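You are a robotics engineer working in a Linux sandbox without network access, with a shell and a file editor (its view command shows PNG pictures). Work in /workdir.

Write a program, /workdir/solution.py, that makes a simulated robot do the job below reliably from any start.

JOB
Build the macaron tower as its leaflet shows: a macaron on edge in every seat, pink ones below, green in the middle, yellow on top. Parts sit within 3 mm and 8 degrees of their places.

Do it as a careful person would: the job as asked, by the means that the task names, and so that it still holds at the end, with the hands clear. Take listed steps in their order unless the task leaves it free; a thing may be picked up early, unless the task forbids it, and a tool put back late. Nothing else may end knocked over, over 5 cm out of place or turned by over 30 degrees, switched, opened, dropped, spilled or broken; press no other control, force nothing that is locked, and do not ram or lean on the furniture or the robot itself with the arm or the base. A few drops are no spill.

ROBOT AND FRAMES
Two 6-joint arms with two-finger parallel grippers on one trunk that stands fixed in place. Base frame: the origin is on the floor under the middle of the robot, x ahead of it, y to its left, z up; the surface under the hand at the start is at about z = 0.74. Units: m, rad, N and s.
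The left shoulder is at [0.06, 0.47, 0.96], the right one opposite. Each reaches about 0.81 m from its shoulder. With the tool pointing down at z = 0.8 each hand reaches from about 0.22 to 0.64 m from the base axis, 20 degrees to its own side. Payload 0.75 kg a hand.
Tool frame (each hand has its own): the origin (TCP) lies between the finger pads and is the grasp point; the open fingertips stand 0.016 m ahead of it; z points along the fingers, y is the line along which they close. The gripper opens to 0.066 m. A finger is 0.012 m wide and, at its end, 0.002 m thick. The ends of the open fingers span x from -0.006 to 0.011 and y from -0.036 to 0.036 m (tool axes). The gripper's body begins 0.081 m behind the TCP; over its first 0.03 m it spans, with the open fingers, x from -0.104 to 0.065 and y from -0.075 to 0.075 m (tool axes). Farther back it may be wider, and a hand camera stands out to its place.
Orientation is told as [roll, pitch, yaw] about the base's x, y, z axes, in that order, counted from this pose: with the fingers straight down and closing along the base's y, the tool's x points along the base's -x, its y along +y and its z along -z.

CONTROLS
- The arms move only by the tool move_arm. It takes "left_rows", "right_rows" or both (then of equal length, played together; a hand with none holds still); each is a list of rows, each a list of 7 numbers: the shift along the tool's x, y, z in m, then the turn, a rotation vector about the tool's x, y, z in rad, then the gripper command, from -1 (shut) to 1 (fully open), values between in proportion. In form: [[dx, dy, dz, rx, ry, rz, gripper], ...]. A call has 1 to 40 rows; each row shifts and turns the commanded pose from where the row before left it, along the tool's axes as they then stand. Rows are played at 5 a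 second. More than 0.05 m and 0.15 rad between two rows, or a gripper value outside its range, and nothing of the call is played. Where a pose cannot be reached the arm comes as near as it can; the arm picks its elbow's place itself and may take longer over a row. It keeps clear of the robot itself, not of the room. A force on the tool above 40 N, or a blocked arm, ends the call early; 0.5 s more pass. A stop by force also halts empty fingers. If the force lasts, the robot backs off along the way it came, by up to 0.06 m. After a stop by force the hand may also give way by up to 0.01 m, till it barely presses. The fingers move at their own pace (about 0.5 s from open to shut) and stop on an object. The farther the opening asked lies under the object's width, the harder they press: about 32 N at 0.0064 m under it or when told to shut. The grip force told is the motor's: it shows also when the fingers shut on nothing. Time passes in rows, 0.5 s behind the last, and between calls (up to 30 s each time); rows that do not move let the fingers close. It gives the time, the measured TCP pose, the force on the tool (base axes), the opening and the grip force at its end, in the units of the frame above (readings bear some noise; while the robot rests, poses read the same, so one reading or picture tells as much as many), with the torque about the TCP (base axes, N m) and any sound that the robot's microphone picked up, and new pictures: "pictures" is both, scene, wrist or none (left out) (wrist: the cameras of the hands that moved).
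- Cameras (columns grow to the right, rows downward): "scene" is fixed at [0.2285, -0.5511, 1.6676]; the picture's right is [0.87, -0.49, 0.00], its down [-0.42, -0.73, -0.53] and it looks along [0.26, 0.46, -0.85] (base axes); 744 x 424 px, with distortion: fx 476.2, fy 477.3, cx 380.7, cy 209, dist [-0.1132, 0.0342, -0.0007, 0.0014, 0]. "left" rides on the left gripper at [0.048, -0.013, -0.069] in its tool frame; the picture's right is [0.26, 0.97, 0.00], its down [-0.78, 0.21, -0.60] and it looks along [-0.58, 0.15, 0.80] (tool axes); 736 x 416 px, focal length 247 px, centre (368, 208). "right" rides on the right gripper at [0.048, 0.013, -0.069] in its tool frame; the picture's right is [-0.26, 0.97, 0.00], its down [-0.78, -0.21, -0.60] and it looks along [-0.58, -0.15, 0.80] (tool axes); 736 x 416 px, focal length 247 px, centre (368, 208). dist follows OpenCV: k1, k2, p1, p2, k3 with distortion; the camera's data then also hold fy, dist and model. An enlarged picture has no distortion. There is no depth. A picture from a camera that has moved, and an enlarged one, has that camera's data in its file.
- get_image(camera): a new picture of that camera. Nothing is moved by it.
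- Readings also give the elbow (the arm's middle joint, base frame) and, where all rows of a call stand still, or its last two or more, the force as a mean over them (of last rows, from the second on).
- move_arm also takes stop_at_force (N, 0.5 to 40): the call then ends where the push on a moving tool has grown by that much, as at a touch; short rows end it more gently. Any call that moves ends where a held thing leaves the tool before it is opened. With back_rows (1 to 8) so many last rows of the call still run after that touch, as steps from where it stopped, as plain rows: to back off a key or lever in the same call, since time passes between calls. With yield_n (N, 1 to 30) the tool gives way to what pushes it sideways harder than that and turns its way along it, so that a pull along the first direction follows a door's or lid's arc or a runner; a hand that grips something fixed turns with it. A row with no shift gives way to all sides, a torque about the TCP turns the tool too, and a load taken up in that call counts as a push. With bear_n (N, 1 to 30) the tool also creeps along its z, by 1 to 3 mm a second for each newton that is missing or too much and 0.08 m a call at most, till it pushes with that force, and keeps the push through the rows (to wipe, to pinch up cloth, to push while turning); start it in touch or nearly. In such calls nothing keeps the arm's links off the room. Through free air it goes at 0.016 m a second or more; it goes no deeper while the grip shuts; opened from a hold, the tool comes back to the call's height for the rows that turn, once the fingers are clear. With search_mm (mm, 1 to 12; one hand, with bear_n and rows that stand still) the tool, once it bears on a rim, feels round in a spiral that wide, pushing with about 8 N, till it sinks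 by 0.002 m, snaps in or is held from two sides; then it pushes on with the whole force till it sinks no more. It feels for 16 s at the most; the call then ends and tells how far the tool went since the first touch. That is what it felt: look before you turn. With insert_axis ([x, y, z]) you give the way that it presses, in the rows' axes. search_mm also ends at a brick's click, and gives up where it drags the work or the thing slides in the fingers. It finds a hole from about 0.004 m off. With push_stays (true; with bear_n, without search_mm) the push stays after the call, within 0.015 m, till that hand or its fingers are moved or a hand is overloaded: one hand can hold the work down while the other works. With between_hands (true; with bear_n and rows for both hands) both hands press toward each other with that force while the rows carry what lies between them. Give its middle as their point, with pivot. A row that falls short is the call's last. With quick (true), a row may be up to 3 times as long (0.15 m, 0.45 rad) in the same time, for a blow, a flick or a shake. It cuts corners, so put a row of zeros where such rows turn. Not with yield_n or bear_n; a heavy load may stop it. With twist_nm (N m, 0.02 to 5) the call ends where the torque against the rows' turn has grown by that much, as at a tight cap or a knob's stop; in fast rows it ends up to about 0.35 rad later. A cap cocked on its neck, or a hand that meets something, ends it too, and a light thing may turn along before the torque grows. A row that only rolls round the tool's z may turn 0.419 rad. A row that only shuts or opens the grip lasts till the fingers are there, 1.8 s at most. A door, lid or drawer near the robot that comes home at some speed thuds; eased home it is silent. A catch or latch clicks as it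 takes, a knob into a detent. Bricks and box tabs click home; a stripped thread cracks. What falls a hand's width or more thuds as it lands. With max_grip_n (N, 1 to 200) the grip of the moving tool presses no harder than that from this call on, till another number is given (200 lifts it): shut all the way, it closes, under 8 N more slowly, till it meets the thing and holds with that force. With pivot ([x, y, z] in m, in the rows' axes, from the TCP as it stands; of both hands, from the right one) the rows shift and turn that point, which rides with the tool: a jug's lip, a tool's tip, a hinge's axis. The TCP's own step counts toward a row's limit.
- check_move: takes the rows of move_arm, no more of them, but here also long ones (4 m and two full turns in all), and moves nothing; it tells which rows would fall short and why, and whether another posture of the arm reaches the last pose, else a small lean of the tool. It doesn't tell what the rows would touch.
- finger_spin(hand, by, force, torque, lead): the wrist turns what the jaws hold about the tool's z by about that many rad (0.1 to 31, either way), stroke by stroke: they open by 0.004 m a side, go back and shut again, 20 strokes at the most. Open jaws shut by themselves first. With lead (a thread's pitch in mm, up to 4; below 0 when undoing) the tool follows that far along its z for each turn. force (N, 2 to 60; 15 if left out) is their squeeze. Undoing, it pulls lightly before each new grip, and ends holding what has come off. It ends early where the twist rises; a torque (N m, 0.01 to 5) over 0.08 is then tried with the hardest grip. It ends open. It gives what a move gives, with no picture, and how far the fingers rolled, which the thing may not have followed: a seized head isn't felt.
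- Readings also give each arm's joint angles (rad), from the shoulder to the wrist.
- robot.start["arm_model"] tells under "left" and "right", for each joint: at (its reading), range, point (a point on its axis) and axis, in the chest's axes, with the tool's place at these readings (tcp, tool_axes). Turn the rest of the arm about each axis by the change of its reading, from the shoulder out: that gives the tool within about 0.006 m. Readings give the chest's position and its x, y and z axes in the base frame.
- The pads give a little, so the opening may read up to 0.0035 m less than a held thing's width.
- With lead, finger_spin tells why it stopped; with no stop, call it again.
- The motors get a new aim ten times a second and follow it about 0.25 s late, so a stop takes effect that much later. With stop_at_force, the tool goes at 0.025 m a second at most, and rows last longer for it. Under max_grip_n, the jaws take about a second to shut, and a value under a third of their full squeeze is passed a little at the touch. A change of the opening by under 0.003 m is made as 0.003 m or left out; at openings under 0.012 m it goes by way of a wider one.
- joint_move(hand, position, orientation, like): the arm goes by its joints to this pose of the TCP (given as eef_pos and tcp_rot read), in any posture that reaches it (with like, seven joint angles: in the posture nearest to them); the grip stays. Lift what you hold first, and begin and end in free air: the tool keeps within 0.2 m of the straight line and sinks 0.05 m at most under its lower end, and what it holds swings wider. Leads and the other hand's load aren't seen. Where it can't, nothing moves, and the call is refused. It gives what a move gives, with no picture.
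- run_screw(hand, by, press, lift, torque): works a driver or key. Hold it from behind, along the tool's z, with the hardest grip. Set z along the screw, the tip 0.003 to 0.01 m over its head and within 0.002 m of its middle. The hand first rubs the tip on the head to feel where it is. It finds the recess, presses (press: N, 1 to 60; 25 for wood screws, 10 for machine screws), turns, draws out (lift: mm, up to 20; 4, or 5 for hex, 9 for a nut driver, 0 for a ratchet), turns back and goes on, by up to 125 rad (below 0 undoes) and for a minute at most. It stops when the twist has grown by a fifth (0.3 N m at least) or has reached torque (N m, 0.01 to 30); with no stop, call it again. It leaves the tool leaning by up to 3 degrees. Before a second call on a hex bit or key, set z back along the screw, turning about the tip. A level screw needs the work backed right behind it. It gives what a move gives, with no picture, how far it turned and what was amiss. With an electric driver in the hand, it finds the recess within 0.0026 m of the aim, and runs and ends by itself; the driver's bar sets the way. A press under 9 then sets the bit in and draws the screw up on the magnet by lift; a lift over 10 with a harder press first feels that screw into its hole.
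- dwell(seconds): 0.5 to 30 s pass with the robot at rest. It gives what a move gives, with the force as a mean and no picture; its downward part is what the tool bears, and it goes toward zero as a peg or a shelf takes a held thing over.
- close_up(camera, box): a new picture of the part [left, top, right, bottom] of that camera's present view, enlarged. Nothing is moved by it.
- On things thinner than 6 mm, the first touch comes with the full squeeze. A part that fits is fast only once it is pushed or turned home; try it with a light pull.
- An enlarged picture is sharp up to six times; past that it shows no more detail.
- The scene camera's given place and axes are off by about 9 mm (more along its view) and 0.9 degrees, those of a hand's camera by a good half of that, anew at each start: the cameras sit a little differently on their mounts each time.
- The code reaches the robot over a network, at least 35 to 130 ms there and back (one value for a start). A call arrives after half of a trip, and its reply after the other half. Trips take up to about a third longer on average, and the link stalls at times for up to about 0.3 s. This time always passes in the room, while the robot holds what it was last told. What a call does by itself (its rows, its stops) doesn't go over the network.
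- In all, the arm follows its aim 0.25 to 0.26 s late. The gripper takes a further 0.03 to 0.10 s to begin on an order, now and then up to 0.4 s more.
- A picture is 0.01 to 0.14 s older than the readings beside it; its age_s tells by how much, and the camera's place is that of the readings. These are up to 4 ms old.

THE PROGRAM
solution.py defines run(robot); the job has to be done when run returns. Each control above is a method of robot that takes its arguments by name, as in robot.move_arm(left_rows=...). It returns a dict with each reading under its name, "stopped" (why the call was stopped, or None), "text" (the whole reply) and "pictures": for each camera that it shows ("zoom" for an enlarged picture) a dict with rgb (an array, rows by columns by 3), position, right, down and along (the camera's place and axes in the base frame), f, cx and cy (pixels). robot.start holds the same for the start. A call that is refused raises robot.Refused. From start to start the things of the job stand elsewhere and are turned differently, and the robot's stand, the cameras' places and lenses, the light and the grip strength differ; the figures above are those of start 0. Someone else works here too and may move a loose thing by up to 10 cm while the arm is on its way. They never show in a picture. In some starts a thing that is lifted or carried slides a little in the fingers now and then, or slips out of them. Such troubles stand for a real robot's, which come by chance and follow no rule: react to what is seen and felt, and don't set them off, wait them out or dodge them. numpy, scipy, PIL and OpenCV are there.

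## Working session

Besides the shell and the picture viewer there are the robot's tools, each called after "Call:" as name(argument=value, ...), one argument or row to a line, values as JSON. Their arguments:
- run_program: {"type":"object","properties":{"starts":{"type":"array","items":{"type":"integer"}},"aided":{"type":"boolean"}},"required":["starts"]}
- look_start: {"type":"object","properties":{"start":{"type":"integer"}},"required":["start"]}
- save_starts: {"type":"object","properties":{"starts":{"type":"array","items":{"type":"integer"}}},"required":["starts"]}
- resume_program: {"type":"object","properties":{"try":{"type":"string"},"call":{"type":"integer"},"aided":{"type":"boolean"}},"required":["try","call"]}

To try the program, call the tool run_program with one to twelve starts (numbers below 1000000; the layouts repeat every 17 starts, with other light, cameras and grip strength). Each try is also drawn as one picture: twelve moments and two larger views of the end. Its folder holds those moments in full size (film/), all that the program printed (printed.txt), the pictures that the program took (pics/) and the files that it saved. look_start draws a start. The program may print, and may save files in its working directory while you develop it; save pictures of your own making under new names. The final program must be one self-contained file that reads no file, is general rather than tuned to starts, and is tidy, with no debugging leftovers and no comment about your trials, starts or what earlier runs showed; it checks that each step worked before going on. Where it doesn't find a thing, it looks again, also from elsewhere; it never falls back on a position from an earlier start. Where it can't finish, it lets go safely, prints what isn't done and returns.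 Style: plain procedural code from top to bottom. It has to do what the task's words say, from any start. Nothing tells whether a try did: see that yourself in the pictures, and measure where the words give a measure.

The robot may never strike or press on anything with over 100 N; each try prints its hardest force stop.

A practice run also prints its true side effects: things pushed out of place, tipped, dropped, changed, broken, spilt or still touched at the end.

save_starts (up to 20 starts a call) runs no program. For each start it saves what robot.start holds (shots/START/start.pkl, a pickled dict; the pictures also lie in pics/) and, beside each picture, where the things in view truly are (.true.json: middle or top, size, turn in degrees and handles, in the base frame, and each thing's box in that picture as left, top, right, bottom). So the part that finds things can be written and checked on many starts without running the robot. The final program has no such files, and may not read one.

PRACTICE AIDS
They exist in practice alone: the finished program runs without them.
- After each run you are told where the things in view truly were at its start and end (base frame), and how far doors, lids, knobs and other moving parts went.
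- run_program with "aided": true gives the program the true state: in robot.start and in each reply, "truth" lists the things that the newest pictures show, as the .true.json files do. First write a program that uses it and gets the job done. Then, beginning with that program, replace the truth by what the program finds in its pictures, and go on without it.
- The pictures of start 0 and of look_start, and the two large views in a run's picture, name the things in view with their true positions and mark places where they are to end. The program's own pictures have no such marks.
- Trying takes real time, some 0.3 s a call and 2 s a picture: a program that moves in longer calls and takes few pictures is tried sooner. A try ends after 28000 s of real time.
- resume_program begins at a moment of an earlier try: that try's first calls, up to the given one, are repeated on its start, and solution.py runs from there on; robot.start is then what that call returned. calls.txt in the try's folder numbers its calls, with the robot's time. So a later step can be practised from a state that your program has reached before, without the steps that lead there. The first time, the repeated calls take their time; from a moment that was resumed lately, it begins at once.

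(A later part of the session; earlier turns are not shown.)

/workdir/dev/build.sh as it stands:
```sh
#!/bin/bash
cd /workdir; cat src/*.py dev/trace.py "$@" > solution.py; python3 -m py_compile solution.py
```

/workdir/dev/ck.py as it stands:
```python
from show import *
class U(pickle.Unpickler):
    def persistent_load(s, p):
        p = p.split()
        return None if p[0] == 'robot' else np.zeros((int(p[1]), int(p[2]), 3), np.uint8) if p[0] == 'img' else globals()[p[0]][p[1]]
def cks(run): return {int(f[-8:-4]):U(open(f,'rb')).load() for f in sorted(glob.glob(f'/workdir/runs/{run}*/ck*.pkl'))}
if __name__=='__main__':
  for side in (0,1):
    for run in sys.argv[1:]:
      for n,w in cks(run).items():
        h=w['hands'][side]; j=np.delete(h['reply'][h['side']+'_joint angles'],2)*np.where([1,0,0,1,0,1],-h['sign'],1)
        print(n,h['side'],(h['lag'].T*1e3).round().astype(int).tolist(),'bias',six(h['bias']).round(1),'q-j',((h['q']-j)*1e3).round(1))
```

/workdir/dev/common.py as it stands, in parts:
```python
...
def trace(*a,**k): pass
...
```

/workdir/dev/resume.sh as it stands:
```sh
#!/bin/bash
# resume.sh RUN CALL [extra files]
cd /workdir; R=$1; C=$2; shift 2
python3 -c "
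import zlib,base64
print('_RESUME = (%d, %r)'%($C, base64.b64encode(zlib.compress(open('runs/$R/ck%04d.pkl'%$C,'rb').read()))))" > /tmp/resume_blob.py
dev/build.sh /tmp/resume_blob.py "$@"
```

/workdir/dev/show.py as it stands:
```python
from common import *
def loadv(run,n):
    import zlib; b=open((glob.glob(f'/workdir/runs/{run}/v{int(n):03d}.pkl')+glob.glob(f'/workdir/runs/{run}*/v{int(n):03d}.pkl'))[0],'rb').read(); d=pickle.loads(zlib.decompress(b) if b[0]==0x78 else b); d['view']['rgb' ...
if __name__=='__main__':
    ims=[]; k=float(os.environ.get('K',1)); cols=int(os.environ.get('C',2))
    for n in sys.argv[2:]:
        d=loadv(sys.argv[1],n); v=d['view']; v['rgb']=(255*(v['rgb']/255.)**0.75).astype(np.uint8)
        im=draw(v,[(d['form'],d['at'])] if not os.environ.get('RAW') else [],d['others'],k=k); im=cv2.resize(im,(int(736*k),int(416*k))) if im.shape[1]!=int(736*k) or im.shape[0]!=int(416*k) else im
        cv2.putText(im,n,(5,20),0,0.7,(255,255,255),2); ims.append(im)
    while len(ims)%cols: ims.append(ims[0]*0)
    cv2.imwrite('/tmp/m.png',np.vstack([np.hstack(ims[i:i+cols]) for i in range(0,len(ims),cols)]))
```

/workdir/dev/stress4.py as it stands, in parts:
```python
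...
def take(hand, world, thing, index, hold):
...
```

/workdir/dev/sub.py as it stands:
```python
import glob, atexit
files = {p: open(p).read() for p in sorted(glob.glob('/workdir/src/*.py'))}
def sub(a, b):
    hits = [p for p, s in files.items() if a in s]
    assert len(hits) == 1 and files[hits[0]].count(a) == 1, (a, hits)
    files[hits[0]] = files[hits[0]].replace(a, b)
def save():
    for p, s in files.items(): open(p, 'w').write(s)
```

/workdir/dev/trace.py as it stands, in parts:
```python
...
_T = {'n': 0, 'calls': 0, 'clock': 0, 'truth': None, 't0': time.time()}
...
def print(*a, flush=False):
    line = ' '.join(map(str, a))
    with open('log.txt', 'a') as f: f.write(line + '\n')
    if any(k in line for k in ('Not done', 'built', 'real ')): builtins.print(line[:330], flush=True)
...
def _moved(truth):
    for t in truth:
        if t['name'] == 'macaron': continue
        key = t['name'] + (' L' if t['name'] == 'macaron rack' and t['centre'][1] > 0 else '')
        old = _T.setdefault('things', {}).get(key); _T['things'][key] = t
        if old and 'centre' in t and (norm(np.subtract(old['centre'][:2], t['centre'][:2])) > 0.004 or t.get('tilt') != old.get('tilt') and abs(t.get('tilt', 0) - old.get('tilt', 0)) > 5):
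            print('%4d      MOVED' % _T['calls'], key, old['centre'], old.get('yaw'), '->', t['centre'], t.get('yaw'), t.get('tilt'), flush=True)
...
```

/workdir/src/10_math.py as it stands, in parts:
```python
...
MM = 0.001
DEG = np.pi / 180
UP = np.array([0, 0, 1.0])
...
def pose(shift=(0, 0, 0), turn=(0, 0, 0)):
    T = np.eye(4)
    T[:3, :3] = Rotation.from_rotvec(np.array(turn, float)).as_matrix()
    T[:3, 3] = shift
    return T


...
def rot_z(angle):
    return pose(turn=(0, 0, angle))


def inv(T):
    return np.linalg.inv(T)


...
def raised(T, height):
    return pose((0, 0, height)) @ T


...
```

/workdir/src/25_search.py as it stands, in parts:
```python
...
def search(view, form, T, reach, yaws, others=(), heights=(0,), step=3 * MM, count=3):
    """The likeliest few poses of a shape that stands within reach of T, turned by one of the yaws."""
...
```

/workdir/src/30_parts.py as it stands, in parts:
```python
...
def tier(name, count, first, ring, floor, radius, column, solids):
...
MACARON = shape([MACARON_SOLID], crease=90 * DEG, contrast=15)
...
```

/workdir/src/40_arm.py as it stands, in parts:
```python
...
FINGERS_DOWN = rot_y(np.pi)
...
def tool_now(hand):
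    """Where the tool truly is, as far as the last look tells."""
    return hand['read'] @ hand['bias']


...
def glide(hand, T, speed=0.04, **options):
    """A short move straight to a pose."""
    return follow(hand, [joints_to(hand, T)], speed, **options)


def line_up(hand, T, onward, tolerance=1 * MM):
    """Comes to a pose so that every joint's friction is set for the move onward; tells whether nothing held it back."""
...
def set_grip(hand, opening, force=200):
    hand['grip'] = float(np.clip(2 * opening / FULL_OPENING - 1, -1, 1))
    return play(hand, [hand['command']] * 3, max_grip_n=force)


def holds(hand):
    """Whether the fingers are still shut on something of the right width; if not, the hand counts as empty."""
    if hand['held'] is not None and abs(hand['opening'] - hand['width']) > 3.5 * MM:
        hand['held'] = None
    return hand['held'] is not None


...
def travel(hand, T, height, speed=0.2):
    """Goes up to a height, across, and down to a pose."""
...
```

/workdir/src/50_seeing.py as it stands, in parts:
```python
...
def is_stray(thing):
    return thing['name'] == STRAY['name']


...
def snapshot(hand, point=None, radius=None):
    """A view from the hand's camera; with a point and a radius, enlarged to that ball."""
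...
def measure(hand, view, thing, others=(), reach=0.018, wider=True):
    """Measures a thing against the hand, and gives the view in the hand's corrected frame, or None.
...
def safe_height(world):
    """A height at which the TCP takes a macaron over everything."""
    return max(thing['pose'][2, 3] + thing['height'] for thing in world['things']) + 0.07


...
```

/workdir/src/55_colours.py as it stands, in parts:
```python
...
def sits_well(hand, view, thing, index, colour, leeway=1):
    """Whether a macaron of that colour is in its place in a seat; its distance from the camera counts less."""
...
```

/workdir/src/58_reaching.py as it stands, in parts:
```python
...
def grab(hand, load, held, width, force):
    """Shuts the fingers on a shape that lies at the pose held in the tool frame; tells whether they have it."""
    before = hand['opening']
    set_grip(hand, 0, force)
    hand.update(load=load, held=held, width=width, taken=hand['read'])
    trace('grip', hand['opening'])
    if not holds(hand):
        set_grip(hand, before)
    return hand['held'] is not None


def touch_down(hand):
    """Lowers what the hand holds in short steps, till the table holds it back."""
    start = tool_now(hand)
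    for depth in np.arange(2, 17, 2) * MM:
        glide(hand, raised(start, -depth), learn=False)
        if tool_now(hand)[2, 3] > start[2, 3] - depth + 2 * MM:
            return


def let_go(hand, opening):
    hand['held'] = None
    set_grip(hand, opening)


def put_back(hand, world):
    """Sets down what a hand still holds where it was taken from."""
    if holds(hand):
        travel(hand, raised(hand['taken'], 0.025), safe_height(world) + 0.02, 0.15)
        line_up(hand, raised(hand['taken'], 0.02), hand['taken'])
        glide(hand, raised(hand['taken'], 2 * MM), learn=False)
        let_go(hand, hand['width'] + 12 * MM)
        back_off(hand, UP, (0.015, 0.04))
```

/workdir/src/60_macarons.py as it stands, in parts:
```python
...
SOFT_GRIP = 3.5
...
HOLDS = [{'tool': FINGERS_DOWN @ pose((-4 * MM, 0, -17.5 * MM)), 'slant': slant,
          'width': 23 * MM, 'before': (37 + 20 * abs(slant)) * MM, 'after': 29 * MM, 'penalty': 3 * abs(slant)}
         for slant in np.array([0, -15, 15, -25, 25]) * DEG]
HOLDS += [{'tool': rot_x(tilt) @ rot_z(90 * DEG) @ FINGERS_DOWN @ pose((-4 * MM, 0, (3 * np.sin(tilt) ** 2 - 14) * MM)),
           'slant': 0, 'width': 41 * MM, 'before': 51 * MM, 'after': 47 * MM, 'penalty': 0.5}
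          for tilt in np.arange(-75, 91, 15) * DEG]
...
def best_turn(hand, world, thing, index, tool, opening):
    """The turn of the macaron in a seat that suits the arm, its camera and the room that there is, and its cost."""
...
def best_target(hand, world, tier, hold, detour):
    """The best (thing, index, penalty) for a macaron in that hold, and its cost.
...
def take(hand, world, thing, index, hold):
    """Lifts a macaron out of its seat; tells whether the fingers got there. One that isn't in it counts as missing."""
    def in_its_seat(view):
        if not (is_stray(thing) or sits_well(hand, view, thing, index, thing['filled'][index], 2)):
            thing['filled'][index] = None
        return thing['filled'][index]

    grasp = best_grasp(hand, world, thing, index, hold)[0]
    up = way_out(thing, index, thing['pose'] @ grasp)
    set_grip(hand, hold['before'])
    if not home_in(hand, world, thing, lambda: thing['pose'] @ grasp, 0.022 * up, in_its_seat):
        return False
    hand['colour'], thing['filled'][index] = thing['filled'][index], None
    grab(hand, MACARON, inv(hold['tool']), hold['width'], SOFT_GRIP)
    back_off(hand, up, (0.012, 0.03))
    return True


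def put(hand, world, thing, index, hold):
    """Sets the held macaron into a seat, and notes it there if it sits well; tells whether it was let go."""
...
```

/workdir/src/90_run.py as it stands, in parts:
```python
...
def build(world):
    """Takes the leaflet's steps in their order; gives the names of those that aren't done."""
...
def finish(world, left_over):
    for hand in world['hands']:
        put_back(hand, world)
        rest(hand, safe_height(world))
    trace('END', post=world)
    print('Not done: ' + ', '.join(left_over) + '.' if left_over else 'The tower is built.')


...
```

View /tmp/m.png

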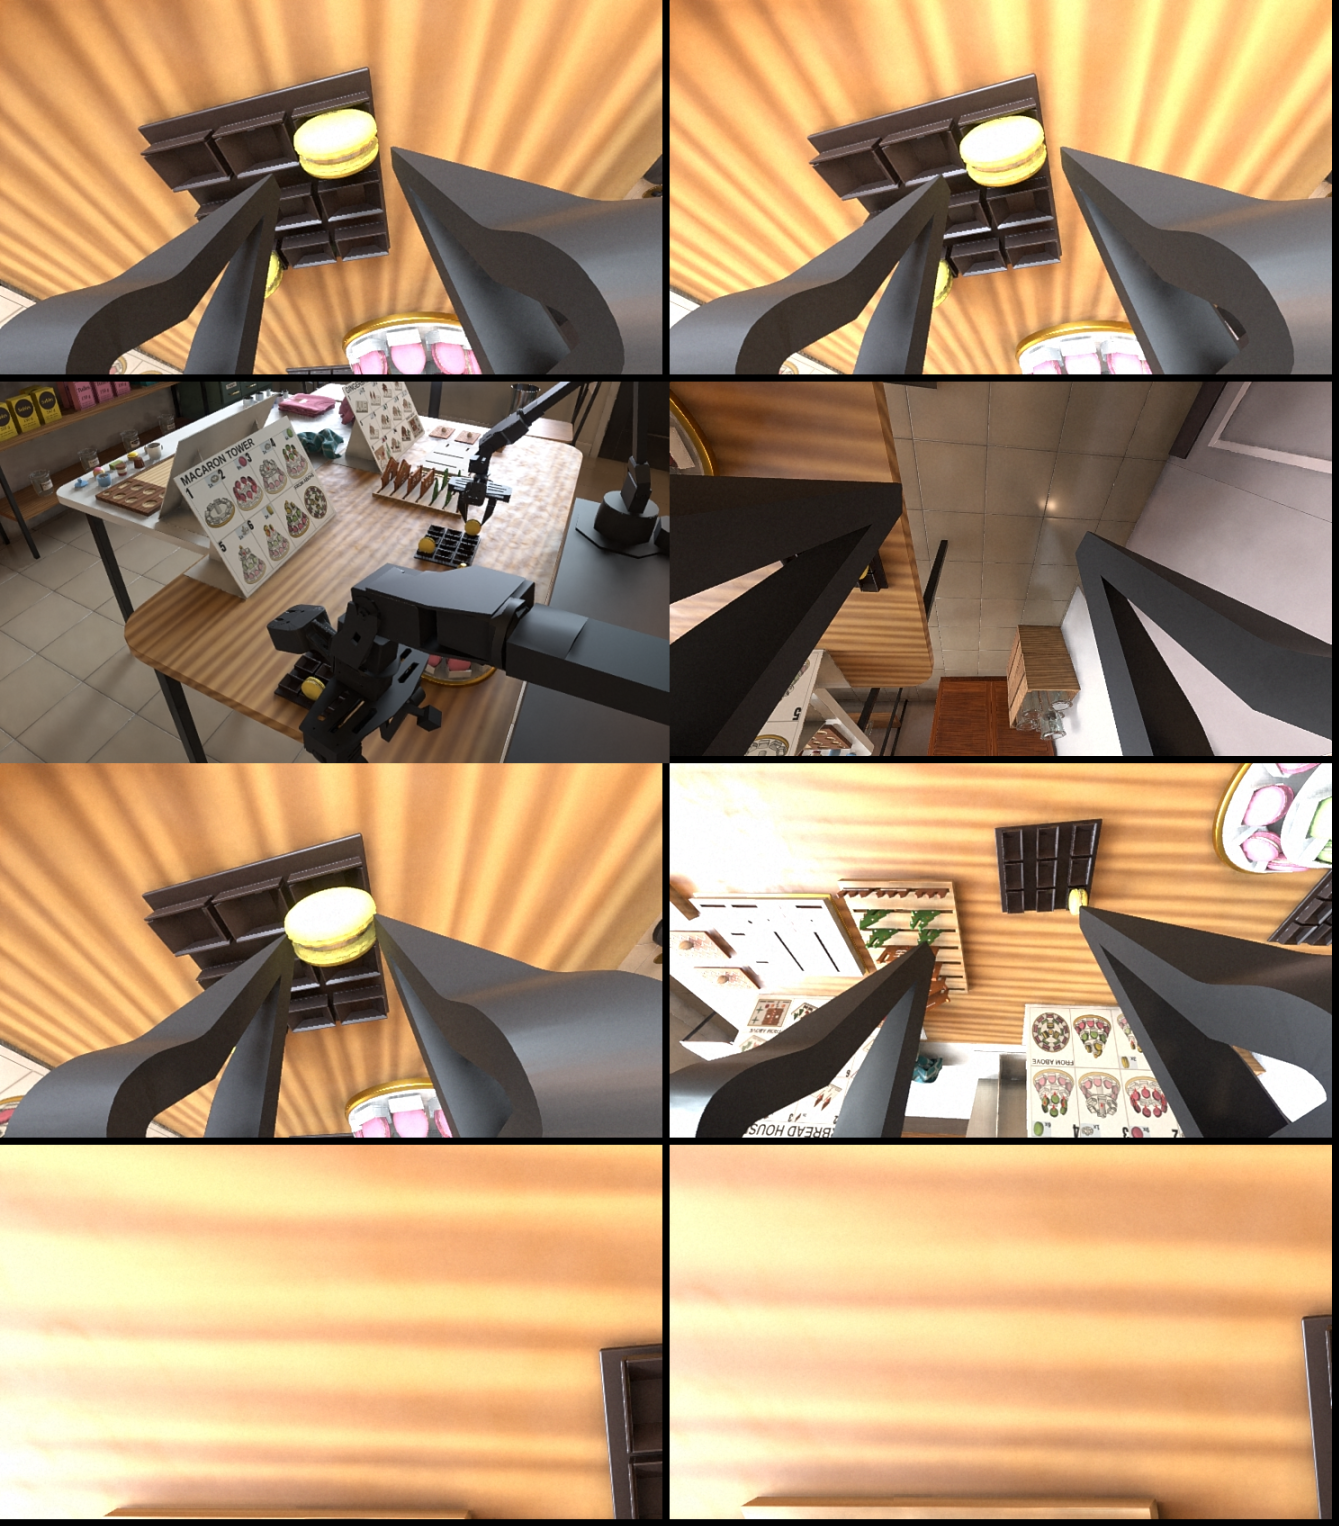

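```bash
cd /workdir/dev; cp -r ../src ../bak/src_041; python3 - <<'EOF'
from sub import *
sub('''    """Whether the fingers are still shut on something of the right width; if not, the hand counts as empty."""
    if hand['held'] is not None and abs(hand['opening'] - hand['width']) > 3.5 * MM:
''', '''    """Whether the fingers are still shut on what they took, though it may have slid; if not, they count as empty."""
    if hand['opening'] < 8 * MM:
''')
sub('''    hand.update(load=load, held=held, width=width, taken=hand['read'])
    trace('grip', hand['opening'])
    if not holds(hand):
        set_grip(hand, before)
    return hand['held'] is not None
''', '''    trace('grip', hand['opening'])
    if abs(hand['opening'] - width) > 3.5 * MM:
        set_grip(hand, before)
        return False
    hand.update(load=load, held=held, taken=hand['read'])
    return True
''')
sub('''        line_up(hand, raised(hand['taken'], 0.02), hand['taken'])
        glide(hand, raised(hand['taken'], 2 * MM), learn=False)
        let_go(hand, hand['width'] + 12 * MM)
''', '''        line_up(hand, raised(hand['taken'], 0.016), hand['taken'])
        touch_down(hand)
        let_go(hand, hand['opening'] + 14 * MM)
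''')
sub("till the table holds it back", "till something holds it back")
save()
EOF
grep -n "\['width'\]" ../src/*.py; cd ..; python3 - <<'EOF'
import glob,re,collections
R=collections.defaultdict(list)
for f in sorted(glob.glob('runs/*/log.txt')):
    run,s=re.search(r'(\d+)_start(\d+)',f).groups(); t=open(f).read()
    if int(run)<22: continue
    slips=len(re.findall(r'!!!.*left the tool',t)); slides=0
    for m in re.finditer(r' held \[([^|]*)\|([^\]]*)\]',t):
        a=[abs(float(x)) for x in m.group(1).split()]
        slides+=max(a)>4.5
    R[int(s)].append('%s:%d/%d'%(run,slips,slides))
for s in sorted(R):
    if any(not x.endswith(':0/0') for x in R[s]): print(s,R[s])
print(len(R))
EOF
```

```text
../src/60_macarons.py:107:    grab(hand, MACARON, inv(hold['tool']), hold['width'], SOFT_GRIP)
4 ['022:0/1']
6 ['022:0/1']
7 ['022:0/1', '023:1/4', '024:1/0']
8 ['022:0/5']
9 ['022:1/1', '023:0/0', '024:0/2']
11 ['022:0/2']
12 ['022:0/1']
13 ['022:0/2']
14 ['022:1/1', '023:0/2', '024:0/0']
15 ['022:1/0', '024:0/1']
17 ['025:1/1', '036:0/1', '037:0/1', '041:0/0']
18 ['025:1/1', '036:0/1', '037:2/1', '041:0/1']
19 ['025:0/1', '026:0/0', '027:0/0', '036:0/0', '037:0/0', '038:0/0', '039:0/0', '041:0/1']
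20 ['025:0/0', '036:0/0', '037:0/0', '038:0/0', '041:0/1']
21 ['025:2/0', '036:0/0', '037:0/0', '041:0/2']
22 ['025:2/0', '036:0/0', '037:0/0', '041:0/1']
23 ['025:1/0', '028:0/0', '029:0/0', '036:0/1', '037:0/3', '041:2/0']
29 ['038:2/0']
31 ['038:0/1']
58 ['041:2/1']
31
```

```bash
cd /workdir; cat > dev/e30.py <<'EOF'
def _experiment(w):
    hand = w['hands'][1]; hold = HOLDS[10]; hand['held'] = inv(hold['tool'])
    trace('holds', holds(hand), hand['opening'])
    (thing, k, _), cost = best_target(hand, w, w['top'], hold, 1.6)
    trace('put', put(hand, w, thing, k, hold), w['top']['filled'], post=w)
    rack = w['racks'][1]; k = rack['filled'].index('yellow')
    for hold in (HOLDS[0], HOLDS[10]):
        rack['filled'][k] = 'yellow'
        take(hand, w, rack, k, hold); put_back(hand, w)
        view = measure(hand, snapshot(hand), rack); trace('back', sits_well(hand, view, rack, k, 'yellow'))
    rack['filled'][k] = 'yellow'
    finish(w, build(w))
EOF
dev/resume.sh 041_start58 830 dev/e30.py
```

```text
(no output)
```

Call:
resume_program(
  try="041_start58",
  call=830,
  aided=true,
)

```text
start 58: the program ran to its end; ended at 1637 s after 229 calls; force stops 0; side effects: none; picture: runs/042_start58/film.png
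truly, at the start (base frame, m): tower base middle [0.414, -0.11, 0.78], turned 168.0 degrees; middle tier middle [0.699, 0.169, 0.774], turned -66.0 degrees; top tier middle [0.68, -0.373, 0.779], turned 78.0 degrees; macaron middle [0.462, 0.228, 0.768], turned 179.0 degrees; macaron middle [0.46, 0.124, 0.768], turned 179.0 degrees; macaron middle [0.507, 0.175, 0.768], turned 179.0 degrees; macaron middle [0.554, 0.226, 0.768], turned 179.0 degrees; macaron middle [0.553, 0.174, 0.768], turned 179.0 degrees; macaron middle [0.397, -0.346, 0.768], turned -176.0 degrees; macaron middle [0.439, -0.29, 0.768], turned -176.0 degrees; macaron middle [0.447, -0.394, 0.768], turned -176.0 degrees; macaron middle [0.493, -0.391, 0.768], turned -176.0 degrees; macaron middle [0.461, 0.176, 0.768], turned 179.0 degrees; macaron middle [0.506, 0.123, 0.768], turned 179.0 degrees; macaron middle [0.552, 0.122, 0.768], turned 179.0 degrees; macaron middle [0.394, -0.294, 0.768], turned -176.0 degrees
truly, at the end (base frame, m): tower base middle [0.339, -0.01, 0.78], turned 170.0 degrees; middle tier middle [0.338, -0.011, 0.842], turned -70.0 degrees; top tier middle [0.338, -0.011, 0.903], turned 171.0 degrees; macaron middle [0.3, 0.057, 0.779], turned 91.0 degrees; macaron middle [0.352, 0.066, 0.778], turned 85.0 degrees; macaron middle [0.398, 0.039, 0.778], turned 40.0 degrees; macaron middle [0.417, -0.01, 0.779], turned -52.0 degrees; macaron middle [0.352, -0.087, 0.779], turned -69.0 degrees; macaron middle [0.3, -0.078, 0.778], turned -127.0 degrees; macaron middle [0.398, -0.06, 0.778], turned -40.0 degrees; macaron middle [0.342, 0.021, 0.89], turned 5.0 degrees; macaron middle [0.362, -0.03, 0.891], turned -29.0 degrees; macaron rack middle [0.442, -0.342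, 0.749], turned -85.0 degrees; chocolate fence middle [0.472, -0.532, 0.764], turned -90.0 degrees; footed tree half middle [0.513, -0.553, 0.779], turned -90.0 degrees; chocolate fence middle [0.472, -0.598, 0.764], turned -90.0 degrees
The tower is built.
real 1449 s, cpu 103 s
```

```bash
cd /workdir; head -75 runs/042_start58/log.txt | cut -c1-170; grep -n "FAILED\|BADLY\|BLOCKED\|!!!\|LOST\| back " runs/042_start58/log.txt | cut -c1-170
```

```text
 830    0s holds True 0.037 
 831 1275s !!! stopped in row 23 (right hand): the held thing left the tool; the commanded pose is now the measured one ['stopped in row 23 (right hand): the held thing l
 831 1275s put False [None, None, None] 
   true tower base [0.339, -0.01, 0.78] 170.0 0
   true middle tier [0.338, -0.011, 0.842] -70.0 0
   true top tier [0.338, -0.01, 0.903] 170.0 0
   TRUE macarons 18 ['?? [0.366, -0.025, 0.897] -82.0 tilt 59', 'b 0.5/80', 'b 0.6/80', 'b 0.8/80', 'b 0.8/80', 'b 1.0/80', 'b 1.2/80', 'b 1.4/80', 'b 1.5/80', 'b 1.9/80'
 839      MOVED chocolate fence [0.472, -0.532, 0.764] -90.0 -> [0.472, -0.598, 0.764] -90.0 0
 839      MOVED side wall [0.595, -0.598, 0.775] -90.0 -> [0.636, -0.598, 0.775] -90.0 0
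 839 1284s look rack [-6.5 16.5 1.1 | 3.9 0.5 1.8] 0.9192 v001
 839 1284s miss [-4.8 0.8 -195.1 | 3.8 0.1 1.3] 
 840      MOVED chocolate fence [0.472, -0.598, 0.764] -90.0 -> [0.472, -0.532, 0.764] -90.0 0
 840      MOVED chocolate fence [0.472, -0.532, 0.764] -90.0 -> [0.472, -0.598, 0.764] -90.0 0
 840      MOVED side wall [0.636, -0.598, 0.775] -90.0 -> [0.595, -0.598, 0.775] -90.0 0
 840      MOVED side wall [0.595, -0.598, 0.775] -90.0 -> [0.636, -0.598, 0.775] -90.0 0
 840      MOVED pointed tree half [0.554, -0.553, 0.782] -90.0 -> [0.513, -0.643, 0.782] -90.0 0
 841      MOVED chocolate fence [0.472, -0.598, 0.764] -90.0 -> [0.472, -0.532, 0.764] -90.0 0
 841      MOVED pointed tree half [0.513, -0.643, 0.782] -90.0 -> [0.554, -0.553, 0.782] -90.0 0
 841      MOVED side wall [0.636, -0.598, 0.775] -90.0 -> [0.595, -0.598, 0.775] -90.0 0
 841      MOVED side wall [0.595, -0.598, 0.775] -90.0 -> [0.636, -0.598, 0.775] -90.0 0
 841      MOVED pointed tree half [0.554, -0.553, 0.782] -90.0 -> [0.513, -0.643, 0.782] -90.0 0
 841      MOVED footed tree half [0.513, -0.553, 0.779] -90.0 -> [0.554, -0.643, 0.779] -90.0 0
 841 1287s look rack [-1.2 4.5 1.4 | -1.4 0.4 -1.3] 0.8057 v002
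 841 1287s miss [2.4 -3.8 -11.0 | -1.5 -0.5 -1.1] 
 842      MOVED footed tree half [0.554, -0.643, 0.779] -90.0 -> [0.513, -0.553, 0.779] -90.0 0
 842      MOVED pointed tree half [0.513, -0.643, 0.782] -90.0 -> [0.554, -0.553, 0.782] -90.0 0
 842      MOVED side wall [0.636, -0.598, 0.775] -90.0 -> [0.595, -0.598, 0.775] -90.0 0
 842      MOVED side wall [0.595, -0.598, 0.775] -90.0 -> [0.636, -0.598, 0.775] -90.0 0
 842      MOVED pointed tree half [0.554, -0.553, 0.782] -90.0 -> [0.513, -0.643, 0.782] -90.0 0
 842      MOVED footed tree half [0.513, -0.553, 0.779] -90.0 -> [0.554, -0.643, 0.779] -90.0 0
 843      MOVED footed tree half [0.554, -0.643, 0.779] -90.0 -> [0.513, -0.553, 0.779] -90.0 0
 843      MOVED pointed tree half [0.513, -0.643, 0.782] -90.0 -> [0.554, -0.553, 0.782] -90.0 0
 843      MOVED side wall [0.636, -0.598, 0.775] -90.0 -> [0.595, -0.598, 0.775] -90.0 0
 843      MOVED side wall [0.595, -0.598, 0.775] -90.0 -> [0.636, -0.598, 0.775] -90.0 0
 843      MOVED pointed tree half [0.554, -0.553, 0.782] -90.0 -> [0.513, -0.643, 0.782] -90.0 0
 843      MOVED footed tree half [0.513, -0.553, 0.779] -90.0 -> [0.554, -0.643, 0.779] -90.0 0
 844      MOVED footed tree half [0.554, -0.643, 0.779] -90.0 -> [0.513, -0.553, 0.779] -90.0 0
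 844      MOVED pointed tree half [0.513, -0.643, 0.782] -90.0 -> [0.554, -0.553, 0.782] -90.0 0
 844      MOVED side wall [0.636, -0.598, 0.775] -90.0 -> [0.595, -0.598, 0.775] -90.0 0
 844      MOVED side wall [0.595, -0.598, 0.775] -90.0 -> [0.636, -0.598, 0.775] -90.0 0
 844      MOVED pointed tree half [0.554, -0.553, 0.782] -90.0 -> [0.513, -0.643, 0.782] -90.0 0
 844      MOVED footed tree half [0.513, -0.553, 0.779] -90.0 -> [0.554, -0.643, 0.779] -90.0 0
 845      MOVED footed tree half [0.554, -0.643, 0.779] -90.0 -> [0.513, -0.553, 0.779] -90.0 0
 845      MOVED pointed tree half [0.513, -0.643, 0.782] -90.0 -> [0.554, -0.553, 0.782] -90.0 0
 845      MOVED side wall [0.636, -0.598, 0.775] -90.0 -> [0.595, -0.598, 0.775] -90.0 0
 845      MOVED side wall [0.595, -0.598, 0.775] -90.0 -> [0.636, -0.598, 0.775] -90.0 0
 845      MOVED pointed tree half [0.554, -0.553, 0.782] -90.0 -> [0.513, -0.643, 0.782] -90.0 0
 845      MOVED footed tree half [0.513, -0.553, 0.779] -90.0 -> [0.554, -0.643, 0.779] -90.0 0
 846      MOVED footed tree half [0.554, -0.643, 0.779] -90.0 -> [0.513, -0.553, 0.779] -90.0 0
 846      MOVED pointed tree half [0.513, -0.643, 0.782] -90.0 -> [0.554, -0.553, 0.782] -90.0 0
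 846      MOVED side wall [0.636, -0.598, 0.775] -90.0 -> [0.595, -0.598, 0.775] -90.0 0
 846      MOVED side wall [0.595, -0.598, 0.775] -90.0 -> [0.636, -0.598, 0.775] -90.0 0
 846      MOVED pointed tree half [0.554, -0.553, 0.782] -90.0 -> [0.513, -0.643, 0.782] -90.0 0
 846      MOVED footed tree half [0.513, -0.553, 0.779] -90.0 -> [0.554, -0.643, 0.779] -90.0 0
 847      MOVED footed tree half [0.554, -0.643, 0.779] -90.0 -> [0.513, -0.553, 0.779] -90.0 0
 847      MOVED pointed tree half [0.513, -0.643, 0.782] -90.0 -> [0.554, -0.553, 0.782] -90.0 0
 847      MOVED side wall [0.636, -0.598, 0.775] -90.0 -> [0.595, -0.598, 0.775] -90.0 0
 847      MOVED side wall [0.595, -0.598, 0.775] -90.0 -> [0.636, -0.598, 0.775] -90.0 0
 847      MOVED pointed tree half [0.554, -0.553, 0.782] -90.0 -> [0.513, -0.643, 0.782] -90.0 0
 847      MOVED footed tree half [0.513, -0.553, 0.779] -90.0 -> [0.554, -0.643, 0.779] -90.0 0
 847 1293s lined [-1.5 -0.0 -1.7 | 0.1 -0.4 0.0] 
 848      MOVED footed tree half [0.554, -0.643, 0.779] -90.0 -> [0.513, -0.553, 0.779] -90.0 0
 848      MOVED pointed tree half [0.513, -0.643, 0.782] -90.0 -> [0.554, -0.553, 0.782] -90.0 0
 848      MOVED side wall [0.636, -0.598, 0.775] -90.0 -> [0.595, -0.598, 0.775] -90.0 0
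 848      MOVED side wall [0.595, -0.598, 0.775] -90.0 -> [0.636, -0.598, 0.775] -90.0 0
 848      MOVED pointed tree half [0.554, -0.553, 0.782] -90.0 -> [0.513, -0.643, 0.782] -90.0 0
 848      MOVED footed tree half [0.513, -0.553, 0.779] -90.0 -> [0.554, -0.643, 0.779] -90.0 0
 848 1293s look rack [0.2 0.3 -1.3 | 0.3 -0.3 0.0] 0.8133 v003
 848 1293s miss [-1.7 0.0 -2.4 | 0.4 -0.1 0.0] 
 849      MOVED footed tree half [0.554, -0.643, 0.779] -90.0 -> [0.513, -0.553, 0.779] -90.0 0
 849      MOVED pointed tree half [0.513, -0.643, 0.782] -90.0 -> [0.554, -0.553, 0.782] -90.0 0
 849      MOVED side wall [0.636, -0.598, 0.775] -90.0 -> [0.595, -0.598, 0.775] -90.0 0
 849      MOVED side wall [0.595, -0.598, 0.775] -90.0 -> [0.636, -0.598, 0.775] -90.0 0
 849      MOVED pointed tree half [0.554, -0.553, 0.782] -90.0 -> [0.513, -0.643, 0.782] -90.0 0
 849      MOVED footed tree half [0.513, -0.553, 0.779] -90.0 -> [0.554, -0.643, 0.779] -90.0 0
2: 831 1275s !!! stopped in row 23 (right hand): the held thing left the tool; the commanded pose is now the measured one ['stopped in row 23 (right hand): the held thing
240: 875 1327s back True 
307: 905 1367s back True 
310: 905 1367s LOST [ 0.4   -0.394  0.78 ] 
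```

```bash
cd /workdir; sed -i "s/if t\['name'\] == 'macaron': continue/if t['name'] not in ('tower base', 'middle tier', 'top tier', 'macaron rack'): continue/" dev/trace.py; python3 - <<'EOF'
import glob,re
for f in sorted(glob.glob('runs/*/log.txt')):
    run,s=re.search(r'(\d+)_start(\d+)',f).groups()
    if int(run)<30: continue
    plan=None; grip=None; since=0; stray=False
    for l in open(f):
        w=l.split()
        if ' plan ' in l: plan=w[3:5]; stray=False
        if ' stray [' in l: stray=True
        if ' grip ' in l: grip=(w[0],w[1],w[3])
        m=re.search(r' held \[([^|]*)\|([^\]]*)\] \[([^\]]*)\] (\S+)',l)
        if m and not stray:
            a=[abs(float(x)) for x in m.group(1).split()]
            if max(a)>3.8: print(run,s,plan,grip,l.strip()[:110])
        if '!!!' in l and 'left the tool' in l: print(run,s,plan,grip,'stray' if stray else '', 'SLIP',l.strip()[:42])
EOF
```

```text
036 17 ['left', '0'] ('69', '133s', '0.0224') 73  139s held [-0.7 0.4 5.7 | 3.4 0.0 1.6] [0.005 0.    0.012] 0.6642 v017
036 22 ['right', '0'] ('474', '703s', '0.0225') 478  710s held [-0.6 -0.4 -4.3 | -3.1 0.0 -1.2] [ 0.005 -0.     0.022] 0.7294 v131
036 23 ['left', '0'] ('105', '185s', '0.0228') 109  196s held [1.8 -0.2 -4.7 | 0.6 0.0 0.5] [ 0.002 -0.     0.022] 0.6866 v030
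037 18 ['right', '0'] ('457', '721s', '0.0224') stray SLIP 459  724s !!! stopped in row 3 (right hand
037 18 ['right', '0'] ('577', '886s', '0.0227') stray SLIP 579  889s !!! stopped in row 3 (right hand
038 29 ['left', '0'] ('72', '141s', '0.0223')  SLIP 75  147s !!! stopped in row 7 (left hand):
038 29 ['right', '0'] ('704', '1155s', '0.0227')  SLIP 707 1162s !!! stopped in row 13 (right han
038 30 ['left', '6'] ('883', '1438s', '0.0408') 887 1446s held [-0.1 0.2 -4.1 | -0.3 -0.0 0.3] [0.004 0.    0.018] 0.7257 v283
038 34 ['left', '0'] ('163', '310s', '0.0228') 167  316s held [1.4 0.2 4.0 | -1.8 -0.0 -0.3] [0.003 0.    0.014] 0.6808 v051
038 36 ['right', '5'] ('798', '1321s', '0.0412') 802 1331s held [-0.0 2.0 4.5 | -5.3 -0.0 -0.1] [0.003 0.    0.009] 0.7349 v281
041 18 ['left', '0'] ('176', '312s', '0.0227') 180  318s held [-2.3 0.5 -5.4 | 2.3 -0.0 -1.2] [0.006 0.001 0.023] 0.6756 v055
041 18 ['right', '0'] ('337', '559s', '0.0227') 341  566s held [1.3 -0.0 4.0 | 1.1 0.0 0.5] [ 0.003 -0.     0.013] 0.758 v111
041 19 ['right', '0'] ('298', '474s', '0.0224') 302  481s held [0.5 -0.5 -4.7 | -2.9 -0.0 -0.4] [ 0.003 -0.     0.022] 0.6701 v092
041 20 ['right', '0'] ('299', '501s', '0.0227') 303  507s held [4.7 -0.1 0.2 | -1.4 0.0 -0.9] [-0.001 -0.     0.017] 0.6689 v096
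041 21 ['right', '0'] ('136', '237s', '0.0227') 140  247s held [1.1 0.1 -10.2 | 1.4 0.0 0.9] [0.003 0.    0.028] 0.8029 v041
041 22 ['left', '0'] ('296', '477s', '0.0227') 300  484s held [4.5 -0.0 3.6 | -2.3 0.0 -0.5] [-0.    -0.     0.014] 0.7329 v089
041 22 ['right', '0'] ('698', '1084s', '0.0229') 702 1091s held [-0.1 0.1 -6.5 | 1.6 0.0 0.7] [0.004 0.    0.024] 0.7294 v225
041 23 ['left', '13'] ('548', '915s', '0.0411') stray SLIP 551  921s !!! stopped in row 8 (left hand)
041 23 ['right', '0'] ('618', '1035s', '0.0228')  SLIP 624 1044s !!! stopped in row 2 (right hand
041 58 ['right', '0'] ('285', '458s', '0.0226')  SLIP 288  463s !!! stopped in row 5 (right hand
041 58 ['left', '0'] ('355', '560s', '0.0226') 359  567s held [-2.2 -0.2 -6.1 | -1.8 -0.0 -0.5] [ 0.006 -0.     0.024] 0.7049 v110
041 58 ['right', '0'] ('438', '677s', '0.0276')  SLIP 444  689s !!! stopped in row 5 (left hand)
042 58 None None  SLIP 831 1275s !!! stopped in row 23 (right han
```

```bash
cd /workdir/dev; cat > t_deep.py <<'EOF'
from ck import *
for run in ['041_start17','041_start19','041_start20','041_start23','041_start58']:
    W=[w for w in cks(run).values() if w.get('step')==8 and w['top']['filled'].count(None)==3][0]
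    W['things']=[t for t in W['things'] if not is_stray(t)]
    for depth in (-14,-11):
        tool=rot_z(90*DEG)@FINGERS_DOWN@pose((-4*MM,0,depth*MM)); top=W['top']; out=[]
        for k in range(3):
            top['filled']=['yellow']*3; top['filled'][k]=None
            out+=[best_turn(h,W,top,k,tool,47*MM)[1] for h in W['hands']]
        src=[best_turn(h,W,r,k,tool,51*MM)[1] for h,r in zip(W['hands'],W['racks']) for k,c in enumerate(r['filled']) if c=='yellow']
        print(run,depth,np.array(out),np.array(src),flush=True)
EOF
python3 t_deep.py; cd ..; grep -h " plan " runs/041_start*/log.txt runs/038_start*/log.txt | awk '{print $5}' | sort | uniq -c | tr '\n' ';'
```

```text
041_start17 -14 [1.351 0.516 0.514 0.855 0.559 0.473] [0.351 0.812 0.351]
041_start17 -11 [1.371 0.525 0.524 0.902 0.604 0.483] [0.413 1.043 0.414]
041_start19 -14 [0.591 1.006 0.668 0.595 0.9   0.598] [0.352 0.353 0.351]
041_start19 -11 [0.664 1.079 0.741 0.668 0.979 0.671] [0.414 0.416 0.413]
041_start20 -14 [0.584 0.608 0.661 0.586 0.509 0.614] [0.351 0.352 0.352]
041_start20 -11 [0.657 0.617 0.734 0.611 0.519 0.687] [0.414 0.415 0.414]
041_start23 -14 [0.578 0.459 0.836 0.556 0.46  0.663] [0.351 0.356 0.351]
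041_start23 -11 [0.632 0.468 0.909 0.566 0.47  0.736] [0.414 0.418 0.413]
041_start58 -14 [0.599 0.686 0.59  0.597 0.744 0.531] [0.351 0.357 0.351]
041_start58 -11 [0.672 0.757 0.663 0.67  0.815 0.541] [0.413 0.42  0.414]
    285 0;      5 1;     15 10;     11 11;      1 12;      1 13;      1 14;     10 2;      5 3;      1 4;     12 5;     12 6;      9 7;      2 8;     10 9;
```

```bash
cd /workdir/dev; python3 - <<'EOF'
from sub import *
sub("pose((-4 * MM, 0, (3 * np.sin(tilt) ** 2 - 14) * MM)),\n           'slant': 0, 'width'", "pose((-4 * MM, 0, -11 * MM)), 'slant': 0,\n           'width'")
sub('''def put_back(hand, world):
    """Sets down what a hand still holds where it was taken from."""
    if holds(hand):
        travel(hand, raised(hand['taken'], 0.025), safe_height(world) + 0.02, 0.15)
        line_up(hand, raised(hand['taken'], 0.016), hand['taken'])
        touch_down(hand)
        let_go(hand, hand['opening'] + 14 * MM)
        back_off(hand, UP, (0.015, 0.04))
''', '''def set_down(hand):
    """Lowers what the hand holds onto the place under it from which it was taken, and leaves it there."""
    glide(hand, raised(hand['taken'] @ hand['bias'], 0.016))
    touch_down(hand)
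    let_go(hand, hand['opening'] + 14 * MM)
    back_off(hand, UP, (0.015, 0.04))


def put_back(hand, world):
    """Takes what a hand still holds back to where it came from."""
    if holds(hand):
        travel(hand, raised(hand['taken'], 0.03), safe_height(world) + 0.02, 0.15)
        line_up(hand, raised(hand['taken'], 0.025), hand['taken'])
        set_down(hand)
''')
sub('''    back_off(hand, up, (0.012, 0.03))
    return True
''', '''    gripped = hand['opening']
    back_off(hand, up, (0.012, 0.03))
    if holds(hand) and hand['opening'] < gripped - 1.5 * MM:
        trace('SLID', gripped, hand['opening'])
        set_down(hand)
    return True
''')
sub('''    """Lifts a macaron out of its seat; tells whether the fingers got there. One that isn't in it counts as missing."""
''', '''    """Lifts a macaron out of its seat; tells whether the fingers got there.

    One that isn't in its seat counts as missing, and one that slides to the fingertips is set down again."""
''')
save()
EOF
cat > stress5.py <<'EOF'
# ---- development only: lets macarons slide in the fingers at the lift, and gives up each tier's first carry
_DROP = {'dice': None, 'tiers': set(), 'fresh': False}
_back_off, _grab, _lower = back_off, grab, lower_onto_peg
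def grab(hand, load, held, width, force):
    _DROP['fresh'] = load is MACARON
    return _grab(hand, load, held, width, force)
def back_off(hand, way, distances):
    if _DROP['dice'] is None: _DROP['dice'] = np.random.default_rng(int(abs(hand['given'].sum() + hand['mount'].sum()) * 1e7) + _T['calls'])
    d, fresh = _DROP['dice'], _DROP['fresh']; _DROP['fresh'] = False
    if fresh and hand['held'] is not None and d.random() < (0.5 if hand['opening'] > 0.03 else 0.12):
        rim = hand['opening'] > 0.03; by = d.uniform(0.007, 0.014) if rim else d.uniform(0.005, 0.011)
        set_grip(hand, hand['opening'] + 0.006, SOFT_GRIP)
        end = raised(tool_now(hand), by) @ pose((d.uniform(-0.002, 0.002), 0, 0)); glide(hand, end); glide(hand, end)
        set_grip(hand, 0, SOFT_GRIP); trace('SLIDE', by, hand['opening'])
    return _back_off(hand, way, distances)
def lower_onto_peg(hand, eye, tier, below, key):
    if tier['name'] not in _DROP['tiers'] and _DROP['dice'].random() < 0.5:
        _DROP['tiers'].add(tier['name']); return False
    _DROP['tiers'].add(tier['name'])
    return _lower(hand, eye, tier, below, key)
EOF
cd ..; sed -n '/^SOFT_GRIP/,/^def way_out/p' src/60_macarons.py; dev/build.sh dev/stress5.py; rm -rf runs/041_start{17,18,19,20,21,22,23}/{pics,v*.pkl} runs/042*/pics runs/040_start58/pics; du -sh runs
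```

```text
SOFT_GRIP = 3.5
# A hold has the tool's pose in the macaron's frame, its width, and the openings on the way to it and on letting it go.
# One that is taken at a slant rights a leaning macaron as the fingers shut.
HOLDS = [{'tool': FINGERS_DOWN @ pose((-4 * MM, 0, -17.5 * MM)), 'slant': slant,
          'width': 23 * MM, 'before': (37 + 20 * abs(slant)) * MM, 'after': 29 * MM, 'penalty': 3 * abs(slant)}
         for slant in np.array([0, -15, 15, -25, 25]) * DEG]
HOLDS += [{'tool': rot_x(tilt) @ rot_z(90 * DEG) @ FINGERS_DOWN @ pose((-4 * MM, 0, -11 * MM)), 'slant': 0,
           'width': 41 * MM, 'before': 51 * MM, 'after': 47 * MM, 'penalty': 0.5}
          for tilt in np.arange(-75, 91, 15) * DEG]
# The turns that leave a macaron as it is.
TURNS = [rot_z(flip) @ rot_y(spin) for flip in (0, np.pi) for spin in np.arange(0, 360, 10) * DEG]


def way_out(thing, index, T):
916M	runs
```

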